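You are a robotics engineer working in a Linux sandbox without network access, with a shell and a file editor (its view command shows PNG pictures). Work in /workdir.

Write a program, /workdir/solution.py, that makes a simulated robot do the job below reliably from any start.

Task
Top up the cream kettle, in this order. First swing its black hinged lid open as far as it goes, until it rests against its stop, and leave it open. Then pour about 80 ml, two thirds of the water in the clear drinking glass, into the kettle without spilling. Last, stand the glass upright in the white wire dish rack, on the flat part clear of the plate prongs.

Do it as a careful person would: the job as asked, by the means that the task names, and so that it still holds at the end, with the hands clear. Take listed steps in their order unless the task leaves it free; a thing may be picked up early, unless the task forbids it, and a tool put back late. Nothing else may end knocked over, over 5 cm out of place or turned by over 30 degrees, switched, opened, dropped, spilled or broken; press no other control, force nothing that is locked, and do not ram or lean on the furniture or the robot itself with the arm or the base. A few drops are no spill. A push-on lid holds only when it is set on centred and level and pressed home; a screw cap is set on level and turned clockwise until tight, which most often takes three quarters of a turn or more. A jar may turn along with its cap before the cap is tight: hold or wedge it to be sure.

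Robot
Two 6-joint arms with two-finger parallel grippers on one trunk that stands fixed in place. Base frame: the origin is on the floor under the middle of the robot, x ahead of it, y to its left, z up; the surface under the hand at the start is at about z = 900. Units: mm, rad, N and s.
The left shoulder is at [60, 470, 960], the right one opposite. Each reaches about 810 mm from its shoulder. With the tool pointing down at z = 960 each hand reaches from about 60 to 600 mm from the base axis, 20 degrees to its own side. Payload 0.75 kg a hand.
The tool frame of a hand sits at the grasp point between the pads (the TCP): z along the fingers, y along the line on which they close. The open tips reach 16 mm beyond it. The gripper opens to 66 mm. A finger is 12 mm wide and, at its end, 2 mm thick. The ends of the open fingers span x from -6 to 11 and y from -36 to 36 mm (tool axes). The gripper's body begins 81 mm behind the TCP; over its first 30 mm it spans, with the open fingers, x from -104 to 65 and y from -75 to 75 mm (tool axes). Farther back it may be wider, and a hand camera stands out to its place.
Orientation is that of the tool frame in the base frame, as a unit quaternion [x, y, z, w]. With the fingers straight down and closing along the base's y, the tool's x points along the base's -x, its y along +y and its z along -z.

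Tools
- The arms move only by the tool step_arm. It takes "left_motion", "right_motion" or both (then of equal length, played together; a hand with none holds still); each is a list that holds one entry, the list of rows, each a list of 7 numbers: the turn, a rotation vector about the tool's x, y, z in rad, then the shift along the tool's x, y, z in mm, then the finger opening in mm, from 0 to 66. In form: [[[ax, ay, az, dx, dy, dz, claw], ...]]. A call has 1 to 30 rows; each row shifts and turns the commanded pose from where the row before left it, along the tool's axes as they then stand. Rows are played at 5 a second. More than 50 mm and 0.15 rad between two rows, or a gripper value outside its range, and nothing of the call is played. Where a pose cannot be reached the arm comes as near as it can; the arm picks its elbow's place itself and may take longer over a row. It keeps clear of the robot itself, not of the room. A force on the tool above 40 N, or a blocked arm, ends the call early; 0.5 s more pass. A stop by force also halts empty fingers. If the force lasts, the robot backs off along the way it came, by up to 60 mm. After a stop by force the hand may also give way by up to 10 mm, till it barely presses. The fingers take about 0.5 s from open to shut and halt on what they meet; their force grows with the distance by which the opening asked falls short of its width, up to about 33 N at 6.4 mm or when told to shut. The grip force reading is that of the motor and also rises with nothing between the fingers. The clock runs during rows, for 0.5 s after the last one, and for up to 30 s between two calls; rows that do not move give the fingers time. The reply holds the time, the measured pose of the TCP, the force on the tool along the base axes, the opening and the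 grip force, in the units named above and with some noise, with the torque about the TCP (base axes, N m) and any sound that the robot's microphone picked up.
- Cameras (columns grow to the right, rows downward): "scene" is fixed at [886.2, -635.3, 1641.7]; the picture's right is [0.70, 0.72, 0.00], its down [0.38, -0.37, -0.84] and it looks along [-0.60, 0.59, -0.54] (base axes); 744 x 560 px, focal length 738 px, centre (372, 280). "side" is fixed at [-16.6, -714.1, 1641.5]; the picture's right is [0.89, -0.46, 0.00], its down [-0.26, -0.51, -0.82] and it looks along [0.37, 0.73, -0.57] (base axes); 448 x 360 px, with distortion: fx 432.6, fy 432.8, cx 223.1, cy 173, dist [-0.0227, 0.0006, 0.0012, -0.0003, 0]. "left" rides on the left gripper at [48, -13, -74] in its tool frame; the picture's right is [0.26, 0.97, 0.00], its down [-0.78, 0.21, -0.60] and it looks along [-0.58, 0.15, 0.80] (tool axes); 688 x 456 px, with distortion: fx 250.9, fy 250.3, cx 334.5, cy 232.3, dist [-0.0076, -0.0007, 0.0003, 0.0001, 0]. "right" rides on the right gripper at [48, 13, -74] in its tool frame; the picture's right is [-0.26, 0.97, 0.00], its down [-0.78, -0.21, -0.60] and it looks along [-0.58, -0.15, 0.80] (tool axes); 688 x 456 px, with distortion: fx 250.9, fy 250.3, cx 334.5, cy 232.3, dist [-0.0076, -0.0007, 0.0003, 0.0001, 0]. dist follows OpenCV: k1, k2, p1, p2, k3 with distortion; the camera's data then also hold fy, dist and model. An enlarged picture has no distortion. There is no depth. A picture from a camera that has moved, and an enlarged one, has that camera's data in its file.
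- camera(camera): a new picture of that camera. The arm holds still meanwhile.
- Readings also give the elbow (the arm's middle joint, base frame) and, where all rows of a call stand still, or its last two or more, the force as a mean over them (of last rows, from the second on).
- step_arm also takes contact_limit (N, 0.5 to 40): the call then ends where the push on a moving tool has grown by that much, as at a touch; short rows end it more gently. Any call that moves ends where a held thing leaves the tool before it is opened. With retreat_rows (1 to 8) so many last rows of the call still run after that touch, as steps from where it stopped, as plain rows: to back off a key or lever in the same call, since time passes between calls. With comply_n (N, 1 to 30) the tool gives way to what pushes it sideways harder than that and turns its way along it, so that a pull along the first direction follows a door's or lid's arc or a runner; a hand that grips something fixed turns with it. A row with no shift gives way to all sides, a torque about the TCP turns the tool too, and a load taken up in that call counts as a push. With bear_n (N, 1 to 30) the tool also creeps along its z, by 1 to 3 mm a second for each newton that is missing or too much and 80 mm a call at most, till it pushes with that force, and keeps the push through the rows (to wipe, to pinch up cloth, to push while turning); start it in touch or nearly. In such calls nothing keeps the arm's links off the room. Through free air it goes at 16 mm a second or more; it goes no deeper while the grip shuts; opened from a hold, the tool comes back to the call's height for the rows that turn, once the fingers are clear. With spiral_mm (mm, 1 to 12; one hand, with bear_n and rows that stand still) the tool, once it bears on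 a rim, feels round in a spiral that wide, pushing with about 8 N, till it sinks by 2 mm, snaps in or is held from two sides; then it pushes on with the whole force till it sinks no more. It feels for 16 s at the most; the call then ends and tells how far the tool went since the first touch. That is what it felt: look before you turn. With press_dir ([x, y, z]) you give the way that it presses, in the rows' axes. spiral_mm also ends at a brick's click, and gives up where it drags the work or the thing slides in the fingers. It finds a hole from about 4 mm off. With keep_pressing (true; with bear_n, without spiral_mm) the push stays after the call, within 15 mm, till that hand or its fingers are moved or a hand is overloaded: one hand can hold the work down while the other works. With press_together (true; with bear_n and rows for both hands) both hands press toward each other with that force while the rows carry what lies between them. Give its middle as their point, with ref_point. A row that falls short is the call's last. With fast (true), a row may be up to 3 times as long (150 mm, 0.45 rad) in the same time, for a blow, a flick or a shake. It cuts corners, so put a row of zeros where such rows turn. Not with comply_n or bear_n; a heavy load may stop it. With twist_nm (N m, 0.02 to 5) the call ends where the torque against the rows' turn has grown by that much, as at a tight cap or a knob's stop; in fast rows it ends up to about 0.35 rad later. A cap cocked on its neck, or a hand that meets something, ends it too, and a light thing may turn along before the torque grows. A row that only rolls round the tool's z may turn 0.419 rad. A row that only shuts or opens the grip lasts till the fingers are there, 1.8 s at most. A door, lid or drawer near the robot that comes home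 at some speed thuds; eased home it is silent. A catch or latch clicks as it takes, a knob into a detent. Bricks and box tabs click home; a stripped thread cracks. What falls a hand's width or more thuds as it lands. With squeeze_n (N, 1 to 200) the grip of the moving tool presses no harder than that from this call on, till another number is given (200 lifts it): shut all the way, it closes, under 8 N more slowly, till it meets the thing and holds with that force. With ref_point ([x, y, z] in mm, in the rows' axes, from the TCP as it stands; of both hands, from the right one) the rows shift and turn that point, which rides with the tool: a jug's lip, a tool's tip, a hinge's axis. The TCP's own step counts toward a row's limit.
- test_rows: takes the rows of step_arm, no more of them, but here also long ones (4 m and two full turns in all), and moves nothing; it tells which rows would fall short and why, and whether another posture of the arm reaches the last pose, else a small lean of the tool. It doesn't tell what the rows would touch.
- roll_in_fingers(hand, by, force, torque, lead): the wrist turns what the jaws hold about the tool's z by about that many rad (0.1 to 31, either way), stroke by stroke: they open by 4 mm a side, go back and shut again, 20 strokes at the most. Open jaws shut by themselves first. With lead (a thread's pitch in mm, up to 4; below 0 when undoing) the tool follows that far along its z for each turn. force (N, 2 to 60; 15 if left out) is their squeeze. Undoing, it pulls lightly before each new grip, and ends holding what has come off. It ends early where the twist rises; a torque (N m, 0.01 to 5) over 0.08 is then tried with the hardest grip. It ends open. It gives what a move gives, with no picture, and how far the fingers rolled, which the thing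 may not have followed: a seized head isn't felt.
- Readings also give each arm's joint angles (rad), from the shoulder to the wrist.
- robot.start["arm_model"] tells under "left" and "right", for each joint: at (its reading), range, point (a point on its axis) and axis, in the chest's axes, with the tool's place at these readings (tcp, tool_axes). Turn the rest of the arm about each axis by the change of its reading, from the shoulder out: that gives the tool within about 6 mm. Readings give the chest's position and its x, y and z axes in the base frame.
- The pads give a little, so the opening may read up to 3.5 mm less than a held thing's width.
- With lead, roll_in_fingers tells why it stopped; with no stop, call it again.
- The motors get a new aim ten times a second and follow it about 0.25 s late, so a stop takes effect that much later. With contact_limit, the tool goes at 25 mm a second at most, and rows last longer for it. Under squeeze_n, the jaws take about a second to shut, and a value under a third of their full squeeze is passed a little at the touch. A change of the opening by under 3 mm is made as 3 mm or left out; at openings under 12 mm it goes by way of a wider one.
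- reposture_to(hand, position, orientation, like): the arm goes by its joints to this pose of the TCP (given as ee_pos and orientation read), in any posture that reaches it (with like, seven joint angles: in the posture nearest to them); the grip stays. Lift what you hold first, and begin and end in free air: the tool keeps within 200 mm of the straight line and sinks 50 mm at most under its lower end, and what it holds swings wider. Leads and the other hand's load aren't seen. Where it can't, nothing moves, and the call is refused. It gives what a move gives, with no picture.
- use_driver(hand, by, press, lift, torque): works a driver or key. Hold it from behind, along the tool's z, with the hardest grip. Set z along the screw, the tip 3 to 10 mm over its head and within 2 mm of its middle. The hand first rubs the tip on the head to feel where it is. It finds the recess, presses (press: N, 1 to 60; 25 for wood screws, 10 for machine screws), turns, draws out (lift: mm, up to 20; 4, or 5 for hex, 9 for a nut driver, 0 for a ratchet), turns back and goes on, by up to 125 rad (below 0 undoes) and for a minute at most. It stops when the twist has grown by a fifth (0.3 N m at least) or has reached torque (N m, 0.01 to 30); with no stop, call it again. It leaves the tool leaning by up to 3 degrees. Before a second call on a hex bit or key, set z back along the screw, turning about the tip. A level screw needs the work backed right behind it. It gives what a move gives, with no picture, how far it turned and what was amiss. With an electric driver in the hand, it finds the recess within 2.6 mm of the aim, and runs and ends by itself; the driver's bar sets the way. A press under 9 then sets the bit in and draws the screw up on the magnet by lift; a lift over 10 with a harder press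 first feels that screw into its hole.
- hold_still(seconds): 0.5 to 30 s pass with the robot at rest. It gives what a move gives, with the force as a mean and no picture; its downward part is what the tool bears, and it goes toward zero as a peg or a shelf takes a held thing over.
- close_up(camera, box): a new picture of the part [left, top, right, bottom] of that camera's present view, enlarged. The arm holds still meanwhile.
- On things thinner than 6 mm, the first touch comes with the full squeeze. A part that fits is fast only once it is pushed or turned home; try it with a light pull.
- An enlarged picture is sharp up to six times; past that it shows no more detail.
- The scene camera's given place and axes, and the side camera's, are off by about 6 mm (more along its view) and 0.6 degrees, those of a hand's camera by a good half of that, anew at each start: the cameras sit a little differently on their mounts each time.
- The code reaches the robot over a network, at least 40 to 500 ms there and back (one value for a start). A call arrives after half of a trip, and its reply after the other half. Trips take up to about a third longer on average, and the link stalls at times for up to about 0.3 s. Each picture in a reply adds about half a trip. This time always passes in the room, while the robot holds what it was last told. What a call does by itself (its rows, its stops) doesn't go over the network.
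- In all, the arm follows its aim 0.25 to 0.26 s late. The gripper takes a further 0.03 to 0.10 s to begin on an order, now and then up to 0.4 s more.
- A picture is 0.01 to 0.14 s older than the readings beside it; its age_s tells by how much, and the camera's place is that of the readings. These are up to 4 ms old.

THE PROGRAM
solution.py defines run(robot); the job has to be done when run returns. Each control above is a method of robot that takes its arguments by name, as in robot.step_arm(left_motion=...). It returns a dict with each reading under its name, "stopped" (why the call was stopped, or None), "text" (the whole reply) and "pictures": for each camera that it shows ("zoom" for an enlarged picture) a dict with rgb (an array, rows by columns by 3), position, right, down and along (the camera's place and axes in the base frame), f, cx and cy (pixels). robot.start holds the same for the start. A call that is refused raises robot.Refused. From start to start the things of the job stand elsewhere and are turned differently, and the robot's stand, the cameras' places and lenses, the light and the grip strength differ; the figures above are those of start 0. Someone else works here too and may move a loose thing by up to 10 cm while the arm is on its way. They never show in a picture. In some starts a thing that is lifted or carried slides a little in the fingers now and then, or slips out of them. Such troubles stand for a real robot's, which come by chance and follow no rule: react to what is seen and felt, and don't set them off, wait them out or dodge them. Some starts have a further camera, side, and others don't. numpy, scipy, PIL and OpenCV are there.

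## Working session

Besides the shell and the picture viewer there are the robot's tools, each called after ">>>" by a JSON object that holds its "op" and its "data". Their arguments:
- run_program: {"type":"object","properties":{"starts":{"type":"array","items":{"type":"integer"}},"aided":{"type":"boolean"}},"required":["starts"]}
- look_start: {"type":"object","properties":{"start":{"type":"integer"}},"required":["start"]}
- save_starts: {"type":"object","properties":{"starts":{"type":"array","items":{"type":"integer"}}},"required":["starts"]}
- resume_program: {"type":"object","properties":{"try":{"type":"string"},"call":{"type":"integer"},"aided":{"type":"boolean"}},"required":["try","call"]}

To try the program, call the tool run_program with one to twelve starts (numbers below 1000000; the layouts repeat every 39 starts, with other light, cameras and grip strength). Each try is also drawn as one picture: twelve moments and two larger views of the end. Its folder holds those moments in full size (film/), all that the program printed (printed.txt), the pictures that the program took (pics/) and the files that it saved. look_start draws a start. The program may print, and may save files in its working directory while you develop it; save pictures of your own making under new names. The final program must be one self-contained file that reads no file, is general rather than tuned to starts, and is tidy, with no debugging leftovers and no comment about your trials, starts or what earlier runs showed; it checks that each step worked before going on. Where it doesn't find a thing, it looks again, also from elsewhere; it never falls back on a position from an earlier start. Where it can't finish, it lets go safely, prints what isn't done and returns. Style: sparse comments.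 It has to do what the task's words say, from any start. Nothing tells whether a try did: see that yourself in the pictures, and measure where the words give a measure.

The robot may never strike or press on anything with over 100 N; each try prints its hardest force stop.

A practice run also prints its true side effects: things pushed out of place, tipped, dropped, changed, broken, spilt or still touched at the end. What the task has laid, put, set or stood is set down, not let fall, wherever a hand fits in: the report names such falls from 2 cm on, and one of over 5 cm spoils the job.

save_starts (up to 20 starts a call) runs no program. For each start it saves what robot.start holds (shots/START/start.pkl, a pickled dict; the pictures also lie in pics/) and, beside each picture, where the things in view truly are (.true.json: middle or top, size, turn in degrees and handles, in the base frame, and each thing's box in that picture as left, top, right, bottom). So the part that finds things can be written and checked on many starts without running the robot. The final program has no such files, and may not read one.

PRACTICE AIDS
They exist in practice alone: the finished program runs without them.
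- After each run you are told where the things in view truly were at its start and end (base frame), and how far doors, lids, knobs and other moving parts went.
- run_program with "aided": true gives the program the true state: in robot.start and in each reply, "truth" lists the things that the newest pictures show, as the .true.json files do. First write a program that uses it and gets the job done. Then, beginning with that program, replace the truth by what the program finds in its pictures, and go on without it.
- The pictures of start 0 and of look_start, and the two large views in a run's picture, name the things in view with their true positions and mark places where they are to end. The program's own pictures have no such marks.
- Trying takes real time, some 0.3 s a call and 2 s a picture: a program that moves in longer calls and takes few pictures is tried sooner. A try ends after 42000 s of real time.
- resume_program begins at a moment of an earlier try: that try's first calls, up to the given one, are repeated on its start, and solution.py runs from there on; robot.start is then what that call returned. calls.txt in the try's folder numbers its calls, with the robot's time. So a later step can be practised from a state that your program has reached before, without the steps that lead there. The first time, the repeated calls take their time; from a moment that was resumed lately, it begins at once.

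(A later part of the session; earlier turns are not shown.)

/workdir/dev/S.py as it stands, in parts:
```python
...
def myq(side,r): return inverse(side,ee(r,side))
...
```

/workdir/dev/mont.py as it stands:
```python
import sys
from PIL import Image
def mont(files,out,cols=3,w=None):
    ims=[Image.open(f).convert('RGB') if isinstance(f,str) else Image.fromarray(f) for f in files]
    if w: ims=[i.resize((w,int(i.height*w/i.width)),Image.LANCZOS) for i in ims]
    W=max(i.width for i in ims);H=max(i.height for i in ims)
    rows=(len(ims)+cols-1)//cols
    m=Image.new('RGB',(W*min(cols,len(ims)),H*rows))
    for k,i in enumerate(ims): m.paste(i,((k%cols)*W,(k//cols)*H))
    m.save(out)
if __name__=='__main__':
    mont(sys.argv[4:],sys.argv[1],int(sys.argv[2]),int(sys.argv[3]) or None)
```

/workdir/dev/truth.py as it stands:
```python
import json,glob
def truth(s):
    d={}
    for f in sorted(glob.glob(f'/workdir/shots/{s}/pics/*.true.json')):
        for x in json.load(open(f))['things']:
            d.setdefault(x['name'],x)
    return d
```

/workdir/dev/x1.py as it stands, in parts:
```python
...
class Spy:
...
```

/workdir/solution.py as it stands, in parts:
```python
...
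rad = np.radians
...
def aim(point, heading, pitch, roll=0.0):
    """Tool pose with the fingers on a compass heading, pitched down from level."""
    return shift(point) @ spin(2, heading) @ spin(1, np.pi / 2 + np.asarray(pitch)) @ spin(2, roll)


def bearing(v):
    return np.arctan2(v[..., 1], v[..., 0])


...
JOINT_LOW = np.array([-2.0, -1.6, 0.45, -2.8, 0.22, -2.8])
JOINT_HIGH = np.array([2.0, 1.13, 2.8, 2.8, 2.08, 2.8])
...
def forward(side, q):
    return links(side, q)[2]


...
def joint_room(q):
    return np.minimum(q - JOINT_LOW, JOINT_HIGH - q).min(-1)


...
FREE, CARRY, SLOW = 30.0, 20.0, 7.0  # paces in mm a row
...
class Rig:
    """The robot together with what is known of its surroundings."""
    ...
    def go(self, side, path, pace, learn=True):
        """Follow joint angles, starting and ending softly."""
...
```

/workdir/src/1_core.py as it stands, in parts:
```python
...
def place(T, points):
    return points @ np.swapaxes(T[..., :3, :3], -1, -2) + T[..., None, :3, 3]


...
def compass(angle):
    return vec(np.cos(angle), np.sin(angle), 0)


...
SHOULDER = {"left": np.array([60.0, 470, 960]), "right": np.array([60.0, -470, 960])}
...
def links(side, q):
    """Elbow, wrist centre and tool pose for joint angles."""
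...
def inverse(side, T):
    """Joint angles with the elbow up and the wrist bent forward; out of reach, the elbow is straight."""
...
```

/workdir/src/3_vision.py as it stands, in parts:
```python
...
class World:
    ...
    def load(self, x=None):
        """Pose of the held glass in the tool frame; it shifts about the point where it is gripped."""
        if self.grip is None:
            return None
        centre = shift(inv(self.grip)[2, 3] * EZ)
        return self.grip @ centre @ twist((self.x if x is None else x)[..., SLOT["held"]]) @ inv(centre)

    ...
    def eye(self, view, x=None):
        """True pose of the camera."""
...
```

View /workdir/start0/pics/000_scene.png

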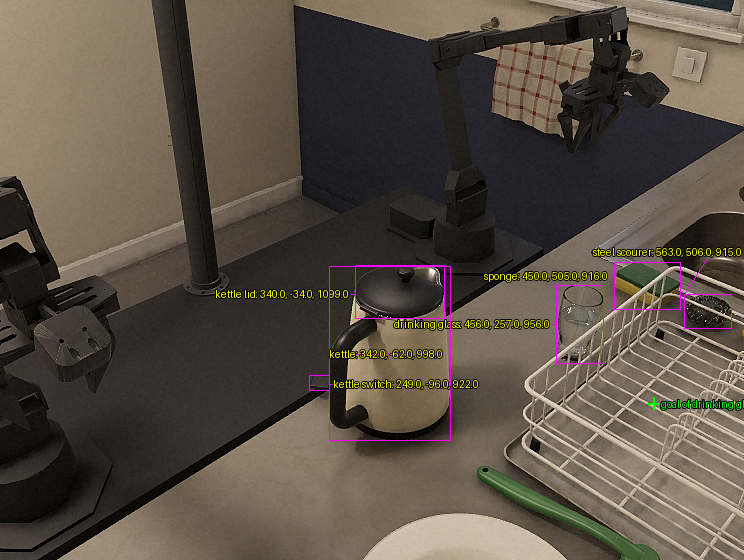

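```bash
cd /workdir && cat > dev/lag.py <<'EOF'
from S import *
def levers(side,q):
    e,w,T=links(side,q); u=compass(q[0]); c=T[:3,3]-110*T[:3,2]; S=SHOULDER[side]
    l2=((e-S)@u*1.5+(w-S)@u*1.3+(c-S)@u*1.2)/1000*9.8; l3=((w-e)@u*.9+(c-e)@u*1.2)/1000*9.8
    return [0,l2,l3,0,0,0]
for run in sys.argv[1:]:
    LOG,V=pickle.load(open(f'runs/{run}/log.pkl','rb')); print(run)
    for side in SHOULDER:
        R=[(myq(side,r),inverse(side,a[side][0]),r[side+'_gripper_width'],r['time_s'],a[side][1],a[side][2]) for r,a in LOG]
        for i in range(1,len(R)):
            q,c,w,t,sag,sl=R[i]; d=q-R[i-1][0]; L=levers(side,q)
            if abs(c-R[i-1][1]).max()<1e-6: continue
            print(side[0],f'{t:5.0f} w{w:3.0f} L{L[1]:4.1f} {L[2]:3.1f} d',' '.join(f'{x:6.1f}' for x in np.degrees(d)),'| lag',' '.join(f'{x:5.2f}' for x in np.degrees(c-q)),'| sag',' '.join(f'{x:4.1f}' for x in np.degrees(sag[:3])),'sl',' '.join(f'{x:3.1f}' for x in np.degrees(sl[:3])))
EOF
python dev/lag.py 007_start0 007_start21 | cut -c1-170
```

```text
007_start0
l     6 w 66 L 5.4 5.1 d  -40.0    5.1  -27.8    7.4   -4.0   13.8 | lag -0.24  0.05 -0.74  0.25 -0.14  0.15 | sag  0.0  0.0  0.0 sl 0.3 0.8 0.5
l    11 w 66 L 5.5 5.2 d   -9.3    0.2   -0.3  -11.4   -5.6  -36.6 | lag  0.00 -1.38  0.06 -0.12 -0.25 -0.15 | sag  0.0 -0.5 -0.2 sl 0.3 0.5 0.6
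l    16 w 66 L 5.3 5.9 d   49.2   -5.3   28.9    4.4    9.6   22.7 | lag  0.46 -1.31 -0.16 -0.03  0.21  0.26 | sag  0.2 -0.7  0.1 sl 0.2 0.7 0.6
l    36 w  0 L 9.5 6.4 d  -49.7   18.0   -6.8   39.7  -26.7  -51.0 | lag -0.18  0.02 -0.89  0.47 -0.39 -0.51 | sag  0.2 -0.7 -0.4 sl 0.2 0.6 0.3
l    40 w  0 L12.1 6.6 d  -30.6   11.4   -4.7   24.3  -16.5  -31.7 | lag -0.04 -0.31 -0.47  0.72 -0.34 -0.29 | sag  0.2 -0.7 -0.4 sl 0.2 0.6 0.3
l    44 w  0 L12.0 6.5 d    0.6    0.3    8.5    4.6   -4.0   -9.2 | lag  0.12  0.02 -0.39  0.27  0.27  0.26 | sag  0.2 -0.8 -0.3 sl 0.2 0.5 0.2
l    45 w  0 L12.1 6.5 d   -0.4    0.6   -0.1   -0.7    0.8    0.8 | lag -0.10 -0.21 -0.76  0.11  0.19  0.09 | sag -0.0 -0.6 -0.5 sl 0.1 0.7 0.1
l    47 w  0 L12.1 6.5 d   -0.1    0.0   -0.0    0.4    0.2   -0.3 | lag  0.16 -1.59 -0.91  0.23 -0.21  0.11 | sag  0.0 -0.8 -0.6 sl 0.1 0.6 0.2
l    48 w  0 L12.1 6.5 d    0.0   -0.1   -0.2   -0.1   -0.2   -0.0 | lag  0.31 -1.76 -0.86  0.06 -0.44  0.21 | sag  0.1 -0.9 -0.7 sl 0.1 0.7 0.2
l    68 w  0 L12.2 6.5 d    0.1    0.6    1.9    0.9   -1.1   -2.3 | lag  0.05 -0.31  0.21  0.55 -0.47 -0.29 | sag  0.2 -1.0 -0.7 sl 0.1 0.7 0.2
l    71 w  0 L12.1 6.5 d   -0.2    0.0    1.4    2.0   -0.4   -2.1 | lag  0.20  0.04  0.22 -0.54 -0.69 -0.19 | sag  0.2 -1.0 -0.7 sl 0.1 0.7 0.2
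l    72 w  0 L12.1 6.5 d   -0.0   -0.2    1.1    1.8   -0.6   -1.9 | lag  0.25  0.72  0.42 -1.37 -0.61 -0.26 | sag  0.2 -1.0 -0.7 sl 0.1 0.7 0.2
l    74 w  0 L12.0 6.4 d   -0.1   -0.1    0.7    1.4   -0.3   -1.7 | lag  0.33  1.30  0.96 -1.81 -0.86 -0.54 | sag  0.2 -1.0 -0.7 sl 0.1 0.7 0.2
l    81 w  0 L12.1 6.5 d    0.0    0.2   -2.6   -5.2    1.6    5.4 | lag  0.21 -0.13 -0.79 -0.11  0.01  0.42 | sag  0.2 -1.0 -0.7 sl 0.1 0.7 0.2
l    83 w  0 L12.2 6.5 d    0.1   -0.1   -2.7   -1.9    1.2    3.5 | lag  0.20 -2.11 -1.10  0.10  0.38  0.41 | sag  0.2 -1.0 -0.7 sl 0.1 0.7 0.2
l   116 w 66 L 5.6 6.3 d   14.9  -29.8    0.2  -12.3    8.8   16.9 | lag  0.11 -1.09 -0.23 -0.08  0.15  0.19 | sag  0.2 -1.3 -0.8 sl 0.1 0.8 0.3
l   121 w 66 L 4.9 5.8 d   65.1   -0.9    2.2  -55.5   37.9   74.3 | lag  0.09 -0.68 -0.07 -0.15  0.33  0.11 | sag  0.2 -1.3 -0.8 sl 0.1 0.8 0.3
r    22 w 66 L 3.8 5.3 d   36.6   -3.7  -18.2    2.3  -12.7  -28.0 | lag -0.30 -1.27 -0.21  0.33 -0.77 -0.48 | sag  0.0  0.0  0.0 sl 0.3 0.8 0.5
r    27 w 66 L 5.8 5.1 d   10.9   10.9  -12.0    4.7   10.0   42.1 | lag -0.09 -0.37 -0.19  0.13 -0.31  0.03 | sag -0.4 -0.3  0.2 sl 0.1 1.0 0.4
r    32 w 66 L 5.3 5.9 d  -47.8   -7.4   30.5   -7.5    2.4  -14.7 | lag -0.16 -1.38  0.18 -0.05 -0.09  0.08 | sag -0.3 -1.0  0.2 sl 0.2 0.6 0.4
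r    54 w 50 L10.4 6.5 d   43.0   21.7  -17.6   29.7  -37.5  -41.3 | lag  0.00 -0.29 -0.67  0.17 -0.43 -0.15 | sag -0.1 -0.8 -0.1 sl 0.1 0.5 0.2
r    58 w 50 L11.5 6.7 d    4.4    4.5    1.3   -1.2   -6.8    0.4 | lag  0.00 -0.12 -0.17 -0.00 -0.26 -0.08 | sag -0.1 -0.8 -0.3 sl 0.1 0.5 0.4
r    62 w 50 L12.3 6.7 d    2.2    3.6   -0.6   -0.3   -4.1   -0.2 | lag  0.05 -0.13 -0.29  0.07 -0.13 -0.03 | sag -0.1 -0.7 -0.5 sl 0.1 0.6 0.3
r    63 w 50 L12.3 6.7 d    0.0    0.1    0.2   -0.0    0.3    0.2 | lag  0.02 -0.86  0.23  0.28 -0.07 -0.05 | sag -0.0 -0.7 -0.2 sl 0.1 0.6 0.2
r    65 w 23 L12.3 6.7 d    0.1   -0.1    0.1    0.1   -0.1    0.1 | lag -0.08 -0.74 -0.16  0.13  0.02 -0.15 | sag -0.0 -0.8 -0.0 sl 0.1 0.6 0.2
r    75 w 23 L12.3 6.7 d   -0.0    0.1   -0.5   -0.4    1.0    0.6 | lag -0.13 -0.79 -1.20  0.60  0.49 -0.43 | sag -0.0 -0.8 -0.0 sl 0.1 0.6 0.2
r    76 w 23 L12.4 6.7 d   -0.1    0.7   -1.4   -0.3    1.8    0.3 | lag -0.17 -1.44 -1.37  0.62  0.09 -0.00 | sag -0.0 -0.8 -0.0 sl 0.1 0.6 0.2
r    78 w 23 L12.4 6.7 d   -0.3    0.3   -1.6   -0.2    1.7    0.7 | lag -0.02 -1.60 -1.50  0.54 -0.12 -0.06 | sag -0.0 -0.8 -0.0 sl 0.1 0.6 0.2
r    80 w 23 L12.4 6.7 d    0.1    0.0   -0.1   -0.2    0.2    0.2 | lag -0.08 -0.85  0.10  0.43 -0.28 -0.31 | sag -0.0 -0.8 -0.0 sl 0.1 0.6 0.2
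r    87 w 23 L11.6 6.8 d   -3.2   -5.0   11.6   15.3  -10.6  -12.5 | lag -0.35 -2.11  0.03  0.21 -0.30 -0.26 | sag -0.0 -0.8 -0.0 sl 0.1 0.6 0.2
r    90 w 23 L11.1 6.8 d   -2.8   -2.6    5.7   11.9   -2.5   -9.6 | lag -0.45 -2.43  0.09  0.42 -0.57 -0.44 | sag -0.0 -0.8 -0.0 sl 0.1 0.6 0.2
r    93 w 23 L10.5 6.8 d   -2.8   -2.4    5.8   12.7   -1.1  -10.4 | lag -0.63 -2.40  0.11  0.90 -0.16 -1.09 | sag -0.0 -0.8 -0.0 sl 0.1 0.6 0.2
r    97 w 23 L10.1 6.7 d   -3.0   -2.0    5.8   13.2    1.4  -11.2 | lag -0.58 -2.13  0.02  1.02  0.16 -1.18 | sag -0.0 -0.8 -0.0 sl 0.1 0.6 0.2
r   100 w 23 L 9.7 6.6 d   -2.9   -1.0    5.5   12.8    3.8  -11.1 | lag -0.53 -1.98 -0.03  0.54  0.22 -0.63 | sag -0.0 -0.8 -0.0 sl 0.1 0.6 0.2
r   103 w 23 L 9.4 6.4 d   -2.3   -0.3    4.9   10.8    5.2   -9.0 | lag -0.69 -1.56  0.16  0.50  0.72 -0.80 | sag -0.0 -0.8 -0.0 sl 0.1 0.6 0.2
r   106 w 23 L 9.3 6.1 d   -2.0    0.7    4.7    9.3    7.3   -7.7 | lag -0.61  0.17  0.13  0.31  0.67 -0.80 | sag -0.0 -0.8 -0.0 sl 0.1 0.6 0.2
r   108 w 50 L 9.3 6.1 d    0.0    0.1    0.1    0.0   -0.1    0.2 | lag -0.02 -0.90 -0.10  0.19 -0.02 -0.25 | sag -0.0 -0.8 -0.0 sl 0.1 0.6 0.2
r   110 w 50 L 8.2 5.8 d   -9.5   -3.4    6.9   -4.3    9.1    0.4 | lag -0.30 -1.67 -0.08 -0.05  0.04  0.17 | sag -0.0 -0.8 -0.0 sl 0.1 0.6 0.2
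r   125 w 66 L 6.7 6.1 d  -12.1   -8.8  -18.3  -63.6   18.4   64.9 | lag -0.28 -1.35 -0.83  0.01  0.10  0.14 | sag -0.1 -1.0 -0.2 sl 0.2 0.7 0.1
r   130 w 66 L 5.2 5.9 d   -8.4   -6.0  -13.2  -44.0   12.9   45.3 | lag -0.25 -1.29 -0.78 -0.30  0.10  0.14 | sag -0.1 -1.0 -0.2 sl 0.2 0.7 0.1
007_start21
l     6 w 66 L 5.4 5.1 d  -40.6    5.1  -28.0    7.6   -3.9   13.4 | lag  0.08 -0.10 -0.42  0.04 -0.34  0.08 | sag  0.0  0.0  0.0 sl 0.3 0.8 0.5
l    11 w 66 L 5.7 5.2 d   -7.5    1.1   -1.1   -9.8   -2.8  -33.1 | lag -0.11 -0.05 -0.61 -0.31 -0.34 -0.10 | sag  0.2 -0.6  0.1 sl 0.2 0.5 0.5
l    16 w 66 L 5.3 5.9 d   48.2   -6.2   29.7    2.3    6.4   19.6 | lag  0.19 -1.05 -0.22  0.08  0.44  0.21 | sag  0.1 -0.6 -0.1 sl 0.2 0.5 0.5
l    34 w  0 L 7.4 6.5 d  -24.3    7.0    2.2  -22.2  -33.1   25.9 | lag -0.07 -0.03 -0.11 -0.46 -0.02  0.08 | sag  0.0 -0.5 -0.5 sl 0.2 0.5 0.3
l    38 w  0 L 9.9 7.0 d  -30.8    9.3    2.6  -28.7  -41.7   33.1 | lag -0.19 -0.46  0.19 -0.18 -0.33 -0.08 | sag  0.0 -0.5 -0.5 sl 0.2 0.5 0.3
l    42 w  0 L 9.9 6.9 d    0.0    1.0    7.6  -13.0   -4.2   14.9 | lag  0.05 -0.30  0.24 -0.51 -0.45  0.35 | sag -0.0 -0.8 -0.3 sl 0.2 0.4 0.4
l    44 w  0 L10.0 6.9 d   -0.0    0.2    0.0    0.2   -0.1   -0.2 | lag  0.07 -0.30 -0.07 -1.04 -0.36  0.99 | sag  0.0 -0.7 -0.2 sl 0.2 0.4 0.5
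l    71 w  0 L10.0 6.8 d    0.1    0.4    2.1   -5.5   -0.8    6.2 | lag -0.14 -0.28  0.09  0.37 -0.46 -0.50 | sag  0.0 -0.7 -0.2 sl 0.2 0.4 0.5
l    74 w  0 L10.0 6.8 d    0.0   -0.0    0.9   -3.9   -0.6    3.7 | lag -0.14  0.28  0.60  0.81 -0.45 -0.30 | sag  0.0 -0.7 -0.2 sl 0.2 0.4 0.5
l    75 w  0 L10.0 6.8 d    0.0   -0.0    0.8   -3.8   -0.4    4.2 | lag -0.16  0.90  1.12  1.06 -0.57 -0.46 | sag  0.0 -0.7 -0.2 sl 0.2 0.4 0.5
l    76 w  0 L 9.9 6.8 d    0.0   -0.1    0.9   -4.5   -0.2    4.3 | lag -0.20  1.60  1.45  1.90 -0.71 -0.59 | sag  0.0 -0.7 -0.2 sl 0.2 0.4 0.5
l    84 w  0 L10.0 6.8 d   -0.0    0.1   -2.3   11.6    0.8  -11.3 | lag -0.09 -0.14 -0.32  1.18  0.15 -1.21 | sag  0.0 -0.7 -0.2 sl 0.2 0.4 0.5
l    86 w  0 L10.1 6.9 d   -0.0   -0.0   -3.4    8.4    2.0   -9.1 | lag -0.11 -1.74 -0.42 -0.48  0.25  0.41 | sag  0.0 -0.7 -0.2 sl 0.2 0.4 0.5
l   122 w 66 L 6.9 6.5 d   29.9  -13.4   -6.4   33.1   42.6  -38.5 | lag -0.06 -1.67 -0.71  0.43  0.09 -0.59 | sag  0.0 -1.1 -0.0 sl 0.2 0.6 0.4
l   127 w 66 L 5.2 5.8 d   25.1   -4.3   -6.1   29.5   36.4  -34.1 | lag  0.18 -1.41 -0.32 -0.00 -0.07 -0.14 | sag  0.0 -1.1 -0.0 sl 0.2 0.6 0.4
r    21 w 66 L 3.8 5.3 d   36.4   -3.6  -17.7    2.4  -13.1  -28.4 | lag -0.01 -1.32 -0.50  0.10 -0.35 -0.00 | sag  0.0  0.0  0.0 sl 0.3 0.8 0.5
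r    26 w 66 L 5.5 5.0 d   10.2    9.9  -11.9    8.2   11.3   42.2 | lag  0.17  0.06 -0.43  0.05 -0.23  0.17 | sag -0.2 -0.3  0.0 sl 0.2 1.0 0.5
r    30 w 66 L 5.3 5.9 d  -46.9   -6.2   30.2  -11.0    1.4  -13.9 | lag -0.05 -1.56 -0.05 -0.07  0.29  0.12 | sag -0.1 -0.7  0.0 sl 0.3 0.8 0.5
r    47 w 50 L 8.4 6.1 d   15.6   13.8   -9.7   25.2  -11.6  -32.5 | lag  0.21 -0.01 -0.71  0.44 -0.17 -0.09 | sag  0.1 -0.8 -0.3 sl 0.2 0.8 0.3
r    51 w 50 L11.9 6.3 d   18.0   16.0  -11.4   29.4  -13.6  -37.9 | lag  0.25 -0.07 -0.61  0.54  0.09 -0.04 | sag  0.1 -0.8 -0.3 sl 0.2 0.8 0.3
r    56 w 50 L12.4 6.5 d    5.7    2.2    2.9   -0.2   -7.1   -0.7 | lag  0.22  0.03 -0.30  0.41  0.01 -0.08 | sag  0.1 -0.8 -0.3 sl 0.2 0.8 0.3
r    57 w 50 L12.5 6.5 d    0.0    0.1   -0.3    0.3    0.1   -0.1 | lag -0.01 -0.17 -0.66  0.55 -0.04  0.05 | sag  0.1 -0.8 -0.5 sl 0.1 0.8 0.2
r    58 w 50 L12.5 6.5 d    0.0   -0.0   -0.0   -0.2   -0.2    0.0 | lag -0.07 -0.46 -0.41  0.25 -0.06  0.11 | sag  0.0 -0.7 -0.5 sl 0.1 0.8 0.2
r    62 w 50 L13.0 6.5 d    3.3    2.7    0.7    0.1   -4.4   -0.3 | lag  0.29 -0.22 -0.36  0.18 -0.05  0.12 | sag -0.0 -0.7 -0.4 sl 0.2 0.8 0.2
r    64 w 50 L13.0 6.5 d    0.2    0.0   -0.2   -0.3    0.2    0.2 | lag  0.22 -1.97 -0.55  0.22  0.03  0.22 | sag  0.1 -0.9 -0.5 sl 0.2 0.7 0.2
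r    65 w 50 L13.0 6.5 d   -0.1   -0.2    0.2    0.3   -0.5   -0.1 | lag -0.04 -2.18 -0.56  0.29  0.16  0.19 | sag  0.0 -1.2 -0.5 sl 0.2 0.8 0.1
r    66 w 50 L13.0 6.5 d   -0.0    0.0   -0.2   -0.2    0.6   -0.0 | lag  0.09 -2.43 -0.62  0.11 -0.01  0.28 | sag  0.0 -1.3 -0.6 sl 0.2 0.9 0.1
r    68 w 23 L13.0 6.5 d   -0.0   -0.0   -0.0   -0.2    0.1    0.0 | lag  0.10 -1.40 -0.50  0.36 -0.05  0.24 | sag  0.1 -1.5 -0.5 sl 0.2 1.0 0.1
r    78 w 23 L13.0 6.5 d    0.2    0.3   -1.0   -1.1    0.8    1.4 | lag -0.13 -1.31 -1.49  1.17  0.18  0.20 | sag  0.1 -1.5 -0.5 sl 0.2 1.0 0.1
r    79 w 23 L13.1 6.5 d    0.1    0.8   -1.7   -0.8    1.4    1.6 | lag -0.29 -1.70 -1.83  1.60 -0.16 -0.03 | sag  0.1 -1.5 -0.5 sl 0.2 1.0 0.1
r    81 w 22 L13.2 6.5 d   -0.7    0.2   -3.2    0.2    1.1    1.7 | lag  0.34 -1.46 -0.76  1.07 -0.12 -0.41 | sag  0.1 -1.5 -0.5 sl 0.2 1.0 0.1
r    82 w 22 L13.2 6.5 d   -0.0   -0.0   -0.1   -0.1    0.0    0.4 | lag  0.10 -1.43 -0.45  0.28  0.00 -0.16 | sag  0.1 -1.5 -0.5 sl 0.2 1.0 0.1
r    92 w 22 L14.3 6.2 d   -4.9    7.8   -8.0   15.8   10.6   10.1 | lag  0.25  0.29 -0.30  0.26  0.54  1.85 | sag  0.1 -1.5 -0.5 sl 0.2 1.0 0.1
r    96 w 22 L15.0 6.1 d   -1.8    4.7   -5.7    6.1    4.5    8.5 | lag  0.25  0.02 -0.01  0.54  0.24  1.28 | sag  0.1 -1.5 -0.5 sl 0.2 1.0 0.1
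r    99 w 22 L15.7 6.1 d   -1.6    5.0   -5.3    6.8    3.2    8.9 | lag  0.32 -0.59  0.59  0.43 -0.01  0.43 | sag  0.1 -1.5 -0.5 sl 0.2 1.0 0.1
r   103 w 22 L16.3 6.0 d   -1.2    4.1   -3.4    6.5    1.5    7.9 | lag  0.27 -0.70  0.44  0.68  0.16  0.36 | sag  0.1 -1.5 -0.5 sl 0.2 1.0 0.1
r   106 w 22 L16.7 6.0 d   -0.8    3.7   -2.1    6.5    0.7    6.9 | lag  0.14 -0.98  0.41  0.78 -0.02  0.56 | sag  0.1 -1.5 -0.5 sl 0.2 1.0 0.1
r   110 w 22 L17.1 6.0 d   -0.4    2.7   -0.5    6.0   -0.2    6.0 | lag -0.08 -1.08  0.83  1.23 -0.18  0.84 | sag  0.1 -1.5 -0.5 sl 0.2 1.0 0.1
r   113 w 23 L17.3 6.1 d   -0.4    1.8    2.2    7.5   -0.9    5.5 | lag -0.08 -1.12  0.20 -0.05 -0.06  0.60 | sag  0.1 -1.5 -0.5 sl 0.2 1.0 0.1
r   115 w 49 L17.4 6.1 d   -0.0    0.2   -0.5   -0.2    0.0    0.6 | lag  0.09 -1.68 -0.09  0.41  0.01 -0.37 | sag  0.1 -1.5 -0.5 sl 0.2 1.0 0.1
r   118 w 49 L17.6 6.0 d   -5.9    2.7   -2.6    0.1    5.5    1.5 | lag -0.14 -0.85  0.47  0.12  0.44 -0.54 | sag  0.1 -1.5 -0.5 sl 0.2 1.0 0.1
r   130 w 66 L12.1 5.9 d  -12.8  -35.2   25.2  -55.3    4.7    5.2 | lag -0.15 -2.65  0.57  0.07  0.04 -0.07 | sag  0.1 -1.7  0.2 sl 0.2 0.8 0.1
r   134 w 66 L 5.0 5.8 d  -12.1  -34.0   24.0  -51.2    3.8    4.7 | lag -0.04 -1.55  0.35 -0.34  0.29  0.18 | sag  0.1 -1.7  0.2 sl 0.2 0.8 0.1
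```

```bash
cd /workdir && cat > dev/x3.py <<'EOF'
def run(robot):
    rig=Rig(Spy(robot)); rng=np.random.default_rng(1); D=[]
    for side in SHOULDER:
        arm=rig.arms[side]; s=1 if side=='left' else -1; arm.sag=np.zeros(6); arm.slack=np.zeros(6); n=0
        while n<22:
            p=np.array([rng.uniform(200,480),s*rng.uniform(-20,450),rng.uniform(1200,1300)])
            T=aim(p,bearing(p-SHOULDER[side])+rng.uniform(-.8,.8),rng.uniform(.2,1.1),rng.uniform(-1,1)); q=inverse(side,T)
            path=np.linspace(arm.q,q,10)
            if joint_room(q)<.08 or forward(side,path)[:,2,3].min()<1150 or abs(q-arm.q).max()>1.6: continue
            n+=1
            for k in range(3):
                q0=arm.q; c0=inverse(side,arm.command)
                if k: q=q+rng.choice([-1,1],6)*rad([1.5,3.5,2,2,2,2])*(1 if k==1 else rng.uniform(.2,1,6)); q=np.clip(q,JOINT_LOW+.05,JOINT_HIGH-.05)
                rig.go(side,q,FREE if k==0 else SLOW,False); D.append((side,k,q0,c0,arm.q,inverse(side,arm.command)))
        rig.go(side,arm.home,FREE,False)
    pickle.dump(D,open('lag.pkl','wb'))
EOF
cat src/*.py dev/x1.py dev/x3.py > solution.py
```

```text
(no output)
```

>>> {"op": "run_program", "data": {"starts": [1,2,5,8]}}

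```text
start 1: the program ran to its end; ended at 382 s after 135 calls; force stops 0; side effects: kettle lid was not taken as far as it goes; picture: runs/008_start1/film.png
truly, at the start (base frame, mm): kettle lid middle [411.0, 17.0, 1099.0], turned to -0.0 degrees (shut 0.0, open 82.0); drinking glass middle [415.0, 157.0, 956.0], turned 78.0 degrees; kettle middle [410.0, -11.0, 998.0], turned -90.0 degrees; sponge middle [450.0, 605.0, 916.0]; dishwasher tablet middle [570.0, -470.0, 911.0], turned -83.0 degrees; dishwasher tablet middle [567.0, -432.0, 911.0], turned -86.0 degrees; tablet dish middle [570.0, -470.0, 917.0], turned -86.0 degrees; dishwasher tablet middle [573.0, -508.0, 911.0], turned -80.0 degrees; mug middle [565.0, -325.0, 947.0], turned -130.0 degrees; steel scourer middle [563.0, 606.0, 915.0]; dishwasher program dial middle [255.0, 340.0, 777.0], turned to 0.0 degrees (shut 0.0, open 240.0); washing-up liquid middle [665.0, 605.0, 1012.0], turned -15.0 degrees; carrot end middle [615.0, -665.0, 914.0], turned -80.0 degrees; carrot end middle [595.0, -700.0, 918.0], turned 50.0 degrees; teaspoon middle [665.0, -510.0, 907.0], turned -82.0 degrees
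truly, at the end (base frame, mm): kettle lid middle [411.0, 17.0, 1099.0], turned to -0.0 degrees (shut 0.0, open 82.0); drinking glass middle [415.0, 157.0, 956.0], turned 78.0 degrees; kettle middle [410.0, -11.0, 998.0], turned -90.0 degrees; sponge middle [450.0, 605.0, 916.0]; dishwasher tablet middle [567.0, -432.0, 911.0], turned -86.0 degrees; dishwasher tablet middle [570.0, -470.0, 911.0], turned -83.0 degrees; tablet dish middle [570.0, -470.0, 917.0], turned -86.0 degrees; dishwasher tablet middle [573.0, -508.0, 911.0], turned -80.0 degrees; mug middle [565.0, -325.0, 947.0], turned -130.0 degrees; steel scourer middle [563.0, 606.0, 915.0]; dishwasher program dial middle [255.0, 340.0, 777.0], turned to 0.0 degrees (shut 0.0, open 240.0); washing-up liquid middle [665.0, 605.0, 1012.0], turned -15.0 degrees; carrot end middle [615.0, -665.0, 914.0], turned -80.0 degrees; carrot end middle [595.0, -700.0, 918.0], turned 50.0 degrees; teaspoon middle [665.0, -510.0, 907.0], turned -82.0 degrees
truly, parts that move: kettle lid turns from 0 (shut) to 82 (open) degrees: -0 at the start, -0 to -0 on the way, -0 at the end; dishwasher program dial turns from 0 (shut) to 240 (open) degrees: 0 at the start, 0 to 0 on the way, 0 at the end; kettle switch turns from 0 (shut) to 14 (open) degrees: -0 at the start, -0 to -0 on the way, -0 at the end; dishwasher start button slides from 0 (shut) to 2 (open) mm: -0 at the start, -0 to -0 on the way, -0 at the end

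start 2: the program ran to its end; ended at 370 s after 135 calls; force stops 0; side effects: kettle lid was not taken as far as it goes; picture: runs/008_start2/film.png
truly, at the start (base frame, mm): kettle lid middle [349.0, -18.0, 1099.0], turned to -0.0 degrees (shut 0.0, open 82.0); drinking glass middle [327.0, 255.0, 956.0], turned -120.0 degrees; kettle middle [357.0, -45.0, 998.0], turned -72.0 degrees; rack top [595.0, 260.0, 928.0], turned -90.0 degrees; sponge middle [450.0, 555.0, 916.0]; mug middle [565.0, -375.0, 947.0], turned -130.0 degrees; dishwasher tablet middle [567.0, -482.0, 911.0], turned -86.0 degrees; steel scourer middle [563.0, 556.0, 915.0]; dishwasher tablet middle [570.0, -520.0, 911.0], turned -83.0 degrees; tablet dish middle [570.0, -520.0, 917.0], turned -86.0 degrees; dishwasher tablet middle [573.0, -558.0, 911.0], turned -80.0 degrees; washing-up liquid middle [665.0, 555.0, 1012.0], turned -15.0 degrees; dishwasher program dial middle [255.0, 290.0, 777.0], turned to 0.0 degrees (shut 0.0, open 240.0); kettle switch middle [272.0, -97.0, 922.0], turned to -0.0 degrees (shut 0.0, open 14.0)
truly, at the end (base frame, mm): kettle lid middle [349.0, -18.0, 1099.0], turned to -0.0 degrees (shut 0.0, open 82.0); drinking glass middle [327.0, 255.0, 956.0], turned -120.0 degrees; kettle middle [357.0, -45.0, 998.0], turned -72.0 degrees; rack top [595.0, 260.0, 928.0], turned -90.0 degrees; sponge middle [450.0, 555.0, 916.0]; mug middle [565.0, -375.0, 947.0], turned -130.0 degrees; dishwasher tablet middle [567.0, -482.0, 911.0], turned -86.0 degrees; dishwasher tablet middle [570.0, -520.0, 911.0], turned -83.0 degrees; tablet dish middle [570.0, -520.0, 917.0], turned -86.0 degrees; steel scourer middle [563.0, 556.0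, 915.0]; dishwasher tablet middle [573.0, -558.0, 911.0], turned -80.0 degrees; washing-up liquid middle [665.0, 555.0, 1012.0], turned -15.0 degrees; dishwasher program dial middle [255.0, 290.0, 777.0], turned to 0.0 degrees (shut 0.0, open 240.0); kettle switch middle [272.0, -97.0, 922.0], turned to -0.0 degrees (shut 0.0, open 14.0)
truly, parts that move: kettle lid turns from 0 (shut) to 82 (open) degrees: -0 at the start, -0 to -0 on the way, -0 at the end; dishwasher program dial turns from 0 (shut) to 240 (open) degrees: 0 at the start, 0 to 0 on the way, 0 at the end; kettle switch turns from 0 (shut) to 14 (open) degrees: -0 at the start, -0 to -0 on the way, -0 at the end

start 5: the program ran to its end; ended at 383 s after 135 calls; force stops 0; side effects: kettle lid was not taken as far as it goes; picture: runs/008_start5/film.png
truly, at the start (base frame, mm): kettle lid middle [369.0, 9.0, 1099.0], turned to -0.0 degrees (shut 0.0, open 82.0); drinking glass middle [369.0, 242.0, 956.0], turned 150.0 degrees; kettle middle [350.0, -11.0, 998.0], turned -132.0 degrees; rack top [595.0, 360.0, 928.0], turned -90.0 degrees; sponge middle [450.0, 655.0, 916.0]; dishwasher tablet middle [573.0, -458.0, 911.0], turned -80.0 degrees; dishwasher tablet middle [570.0, -420.0, 911.0], turned -83.0 degrees; tablet dish middle [570.0, -420.0, 917.0], turned -86.0 degrees; dishwasher tablet middle [567.0, -382.0, 911.0], turned -86.0 degrees; dishwasher program dial middle [255.0, 390.0, 777.0], turned to 0.0 degrees (shut 0.0, open 240.0); steel scourer middle [563.0, 656.0, 915.0]; mug middle [565.0, -275.0, 947.0], turned -130.0 degrees; carrot end middle [595.0, -650.0, 918.0], turned 50.0 degrees; carrot end middle [615.0, -615.0, 914.0], turned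 -80.0 degrees; side plate middle [615.0, -640.0, 910.0], turned -90.0 degrees; washing-up liquid middle [665.0, 655.0, 1012.0], turned -15.0 degrees
truly, at the end (base frame, mm): kettle lid middle [369.0, 9.0, 1099.0], turned to -0.0 degrees (shut 0.0, open 82.0); drinking glass middle [369.0, 242.0, 956.0], turned 150.0 degrees; kettle middle [350.0, -11.0, 998.0], turned -132.0 degrees; rack top [595.0, 360.0, 928.0], turned -90.0 degrees; sponge middle [450.0, 655.0, 916.0]; dishwasher tablet middle [573.0, -458.0, 911.0], turned -80.0 degrees; dishwasher tablet middle [570.0, -420.0, 911.0], turned -83.0 degrees; tablet dish middle [570.0, -420.0, 917.0], turned -86.0 degrees; dishwasher tablet middle [567.0, -382.0, 911.0], turned -86.0 degrees; dishwasher program dial middle [255.0, 390.0, 777.0], turned to 0.0 degrees (shut 0.0, open 240.0); mug middle [565.0, -275.0, 947.0], turned -130.0 degrees; steel scourer middle [563.0, 656.0, 915.0]; carrot end middle [595.0, -650.0, 918.0], turned 50.0 degrees; carrot end middle [615.0, -615.0, 914.0], turned -80.0 degrees; side plate middle [615.0, -640.0, 910.0], turned -90.0 degrees; teaspoon middle [665.0, -460.0, 907.0], turned -82.0 degrees
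truly, parts that move: kettle lid turns from 0 (shut) to 82 (open) degrees: -0 at the start, -0 to -0 on the way, -0 at the end; dishwasher program dial turns from 0 (shut) to 240 (open) degrees: 0 at the start, 0 to 0 on the way, 0 at the end; kettle switch turns from 0 (shut) to 14 (open) degrees: -0 at the start, -0 to -0 on the way, -0 at the end

start 8: the program ran to its end; ended at 369 s after 135 calls; force stops 0; side effects: kettle lid was not taken as far as it goes; picture: runs/008_start8/film.png
truly, at the start (base frame, mm): kettle lid middle [430.0, 21.0, 1099.0], turned to -0.0 degrees (shut 0.0, open 82.0); drinking glass middle [334.0, 263.0, 956.0], turned 116.0 degrees; kettle middle [403.0, 30.0, 998.0], turned 162.0 degrees; rack top [645.0, 360.0, 928.0], turned -90.0 degrees; sponge middle [500.0, 655.0, 916.0]; dishwasher program dial middle [305.0, 390.0, 777.0], turned to 0.0 degrees (shut 0.0, open 240.0); dishwasher tablet middle [623.0, -458.0, 911.0], turned -80.0 degrees; dishwasher tablet middle [620.0, -420.0, 911.0], turned -83.0 degrees; tablet dish middle [620.0, -420.0, 917.0], turned -86.0 degrees; dishwasher tablet middle [617.0, -382.0, 911.0], turned -86.0 degrees; kettle switch middle [411.0, 129.0, 922.0], turned to -0.0 degrees (shut 0.0, open 14.0); steel scourer middle [613.0, 656.0, 915.0]; mug middle [615.0, -275.0, 947.0], turned -130.0 degrees
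truly, at the end (base frame, mm): kettle lid middle [430.0, 21.0, 1099.0], turned to -0.0 degrees (shut 0.0, open 82.0); drinking glass middle [334.0, 263.0, 956.0], turned 116.0 degrees; kettle middle [403.0, 30.0, 998.0], turned 162.0 degrees; rack top [645.0, 360.0, 928.0], turned -90.0 degrees; sponge middle [500.0, 655.0, 916.0]; dishwasher program dial middle [305.0, 390.0, 777.0], turned to 0.0 degrees (shut 0.0, open 240.0); dishwasher tablet middle [623.0, -458.0, 911.0], turned -80.0 degrees; dishwasher tablet middle [620.0, -420.0, 911.0], turned -83.0 degrees; tablet dish middle [620.0, -420.0, 917.0], turned -86.0 degrees; dishwasher tablet middle [617.0, -382.0, 911.0], turned -86.0 degrees; kettle switch middle [411.0, 129.0, 922.0], turned to -0.0 degrees (shut 0.0, open 14.0); mug middle [615.0, -275.0, 947.0], turned -130.0 degrees; steel scourer middle [613.0, 656.0, 915.0]
truly, parts that move: kettle lid turns from 0 (shut) to 82 (open) degrees: -0 at the start, -0 to -0 on the way, -0 at the end; dishwasher program dial turns from 0 (shut) to 240 (open) degrees: 0 at the start, 0 to 0 on the way, 0 at the end; kettle switch turns from 0 (shut) to 14 (open) degrees: -0 at the start, -0 to -0 on the way, -0 at the end
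```

```bash
cd /workdir && cat > dev/lag2.py <<'EOF'
from S import *
def tq(side,q):
    Q=q+np.vstack([np.zeros(6),1e-3*np.eye(6)])
    e,w,T=links(side,Q); c=place(T,np.array([[-10,0,-120.]]))[:,0]
    U=(1.0*e[:,2]+0.9*w[:,2]+1.1*c[:,2])*9.8e-3
    return (U[1:]-U[0])/1e-3
for s in (1,2,5,8):
    D=pickle.load(open(f'runs/008_start{s}/lag.pkl','rb'))
    for side in SHOULDER:
        out=[]
        for j in range(6):
            A=[];b=[]
            for sd,k,q0,c0,q,c in D:
                if sd!=side or abs(q[j]-q0[j])<rad(.3): continue
                t=tq(side,q)[j]; sg=np.sign(q[j]-q0[j]); A.append([1,t,sg,sg*abs(t)]); b.append(np.degrees(c[j]-q[j]))
            A=np.array(A);b=np.array(b); x=np.linalg.solve(A.T@A+np.diag([1,.01,.01,.01]),A.T@b); r=b-A@x
            out.append('[%5.2f %5.2f %5.2f %5.2f] %.2f'%(*x,r.std()))
        print(s,side[0],' '.join(out))
print(np.array([tq(d[0],d[4]) for d in D]).min(0),np.array([tq(d[0],d[4]) for d in D]).max(0))
for sd,k,q0,c0,q,c in D[:24]: print(k,np.degrees(q-q0),np.degrees(c-q),tq(sd,q)[1:3])
EOF
python dev/lag2.py
```

```text
1 l [ 0.55  0.00  0.04  0.00] 0.92 [ 0.13  0.13  0.41  0.06] 0.19 [ 0.32  0.05 -0.68  0.16] 0.35 [-0.49 -0.16  0.10  0.10] 0.50 [-0.52 -0.11  0.42 -0.51] 0.50 [ 0.16 -0.50  0.12  1.27] 0.52
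1 r [-0.62  0.00 -0.00  0.00] 0.58 [ 0.27  0.13  0.48  0.07] 0.23 [-0.06  0.02  0.82 -0.09] 0.27 [ 0.72 -0.31  0.13 -0.02] 0.47 [-0.61 -0.77  0.27 -0.02] 0.47 [-0.38  2.18  0.13  1.13] 0.42
2 l [ 0.67  0.00  0.08  0.00] 0.78 [ 0.08  0.13  0.38  0.06] 0.21 [ 0.27  0.04 -0.96  0.23] 0.40 [-0.50 -0.18  0.14  0.15] 0.55 [-0.72 -0.57  0.27 -0.19] 0.55 [ 0.32  2.03  0.27 -0.90] 0.48
2 r [-0.44  0.00 -0.06  0.00] 0.65 [ 0.40  0.17  0.51  0.02] 0.31 [-0.20 -0.06  0.87 -0.13] 0.56 [ 0.49 -0.33  0.09  0.22] 0.39 [-0.11  0.36  0.20 -0.02] 0.43 [-0.21  1.96  0.05  0.24] 0.43
5 l [ 0.61  0.00  0.09  0.00] 0.68 [ 0.14  0.13  0.42  0.05] 0.21 [ 0.44  0.03 -0.14  0.05] 0.44 [-0.50 -0.18  0.30 -0.11] 0.63 [-0.69 -0.10  0.47 -0.69] 0.56 [ 0.26  0.71  0.26 -1.93] 0.44
5 r [-0.59  0.00  0.02  0.00] 0.65 [ 0.29  0.14  0.56  0.05] 0.22 [-0.06  0.03  0.75 -0.09] 0.33 [ 0.63 -0.51  0.09  0.35] 0.51 [-0.37 -0.51  0.21  0.07] 0.40 [-0.42  2.53  0.01  2.86] 0.53
8 l [ 0.57  0.00 -0.06  0.00] 1.26 [ 0.22  0.13  0.42  0.06] 0.19 [ 0.39  0.06 -0.07  0.06] 0.39 [-0.43 -0.46  0.28 -0.09] 0.75 [-0.60 -0.29  0.42 -0.50] 0.54 [ 0.26  1.10  0.32 -3.46] 0.55
8 r [-0.27  0.00  0.04  0.00] 0.55 [ 0.24  0.14  0.50  0.04] 0.16 [ 0.20  0.05  0.25 -0.00] 0.26 [ 0.45 -0.46 -0.03  0.50] 0.45 [-0.16 -0.02  0.12  0.12] 0.31 [-0.14  3.10  0.17 -0.93] 0.39
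[  0.   -10.68  -6.65  -0.86  -0.81  -0.08] [ 0.    1.25 -4.66  0.84  0.    0.08]
0 [-46.27 -10.36  18.18  60.63 -23.   -83.61] [ 0.36 -1.04  0.43 -0.08 -0.71 -0.03] [-3.08 -5.91]
1 [-1.32  2.12 -1.02 -1.67  1.25  1.61] [ 0.18  0.35 -0.56 -0.41  0.04  0.36] [-3.4  -5.92]
2 [-1.   -1.75  0.06  0.75  0.93  1.16] [ 0.48 -0.81  0.27 -0.04 -0.27  0.24] [-3.1  -5.88]
0 [-45.89 -16.76   2.6   11.54  11.67  49.02] [ 1.81 -0.5  -0.11 -1.09 -1.33  0.98] [-0.23 -5.36]
1 [-2.84 -3.59 -1.66 -1.31 -0.73  2.13] [ 3.15 -0.41 -0.46 -1.79 -2.61  0.84] [ 0.43 -5.15]
2 [ 1.15  0.02  0.7   1.14 -2.37 -0.41] [ 2.63  0.29  0.27 -1.37 -1.97  0.4 ] [ 0.37 -5.21]
0 [  8.87  19.64  -7.91  -0.1   -3.88 -42.86] [ 0.91  0.19 -0.75 -0.7  -0.64 -0.16] [-2.75 -5.64]
1 [-1.33  3.63  1.11 -1.95  1.9   1.44] [ 0.73  0.06  0.15 -0.76 -0.54  0.4 ] [-3.4  -5.73]
2 [ 0.9  -2.09 -0.59  0.54 -1.14  0.75] [ 1.12 -1.03 -0.72 -0.51 -1.03  0.39] [-3.04 -5.69]
0 [ 15.8   -7.25  -3.58 -39.56  -9.65  24.89] [ 1.66 -0.64 -0.85 -1.53 -0.76  1.14] [-1.99 -5.71]
1 [ 1.85  2.45 -2.28  1.14 -2.18  2.62] [ 1.31  0.41 -0.57 -0.67 -0.58  0.52] [-2.38 -5.74]
2 [-1.79 -0.2   0.14  1.15  0.78 -1.95] [ 1.6  -0.77  0.1  -1.31 -0.54  0.85] [-2.33 -5.72]
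0 [ 21.82  51.4  -54.99 -38.49  -5.18  48.25] [ 0.6   0.   -0.43 -0.89 -0.17  0.3 ] [-10.13  -5.74]
1 [-1.12  3.85 -2.63  1.75  2.36  2.12] [ 0.21 -0.35  0.2  -0.65 -0.52  0.18] [-10.68  -5.76]
2 [ 0.11  0.09 -1.47 -0.55  1.16 -1.3 ] [ 0.54 -1.71  0.81 -1.   -0.78  0.16] [-10.62  -5.7 ]
0 [ 22.37 -23.75  25.27  30.57  -1.29  13.4 ] [ 0.36 -1.55  0.5   0.02 -0.23 -0.07] [-7.21 -5.74]
1 [ 1.47  1.48 -0.92  2.16  1.6  -1.97] [ 0.39  0.47 -0.57 -0.14  0.17 -0.1 ] [-7.44 -5.74]
2 [-0.72 -0.86  0.16 -1.4  -0.58 -0.63] [ 0.2  -1.56  0.14 -0.36 -0.5  -0.11] [-7.29 -5.72]
0 [-24.58   1.76  20.88  35.69 -26.74 -55.41] [ 0.2   0.11  0.42  0.06 -0.78 -0.25] [-8.28 -6.44]
1 [ 1.11 -1.65  1.92 -1.36  1.5  -2.25] [ 0.58 -1.74  0.49 -0.59 -0.28  0.01] [-8.01 -6.43]
2 [-0.7   0.78  1.59 -1.19  1.07  1.81] [ 0.23  0.13  0.13 -0.29 -0.31  0.1 ] [-8.14 -6.43]
0 [ 74.98 -42.66   5.81 -88.87  36.7   58.28] [-1.94  0.12 -0.06  1.26 -0.17 -0.96] [-0.25 -4.98]
1 [-1.1  -3.04  1.33  1.69 -1.04 -1.5 ] [-2.33 -0.33  0.62  1.57 -1.13 -1.46] [ 0.23 -4.9 ]
2 [ 0.67 -2.18  1.12  0.44  0.33  0.13] [-4.2  -0.09  0.23  2.98 -1.04 -2.47] [ 0.57 -4.84]
```

```bash
cd /workdir && sed -i 's/n=0$/n=0; rig.travel(side,arm.home+.01)/; s/if joint_room(q)<.08 or/if joint_room(q)<.08 or norm((links(side,q)[1]-SHOULDER[side])[:2])<170 or/; s/rng.uniform(200,480)/rng.uniform(200,600)/; s/rng.uniform(-20,450)/rng.uniform(-100,450)/' dev/x3.py && cat src/*.py dev/x1.py dev/x3.py > solution.py && sed -i 's/008_start/009_start/; s/(1,2,5,8)/(1,2,5)/' dev/lag2.py
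```

```text
(no output)
```

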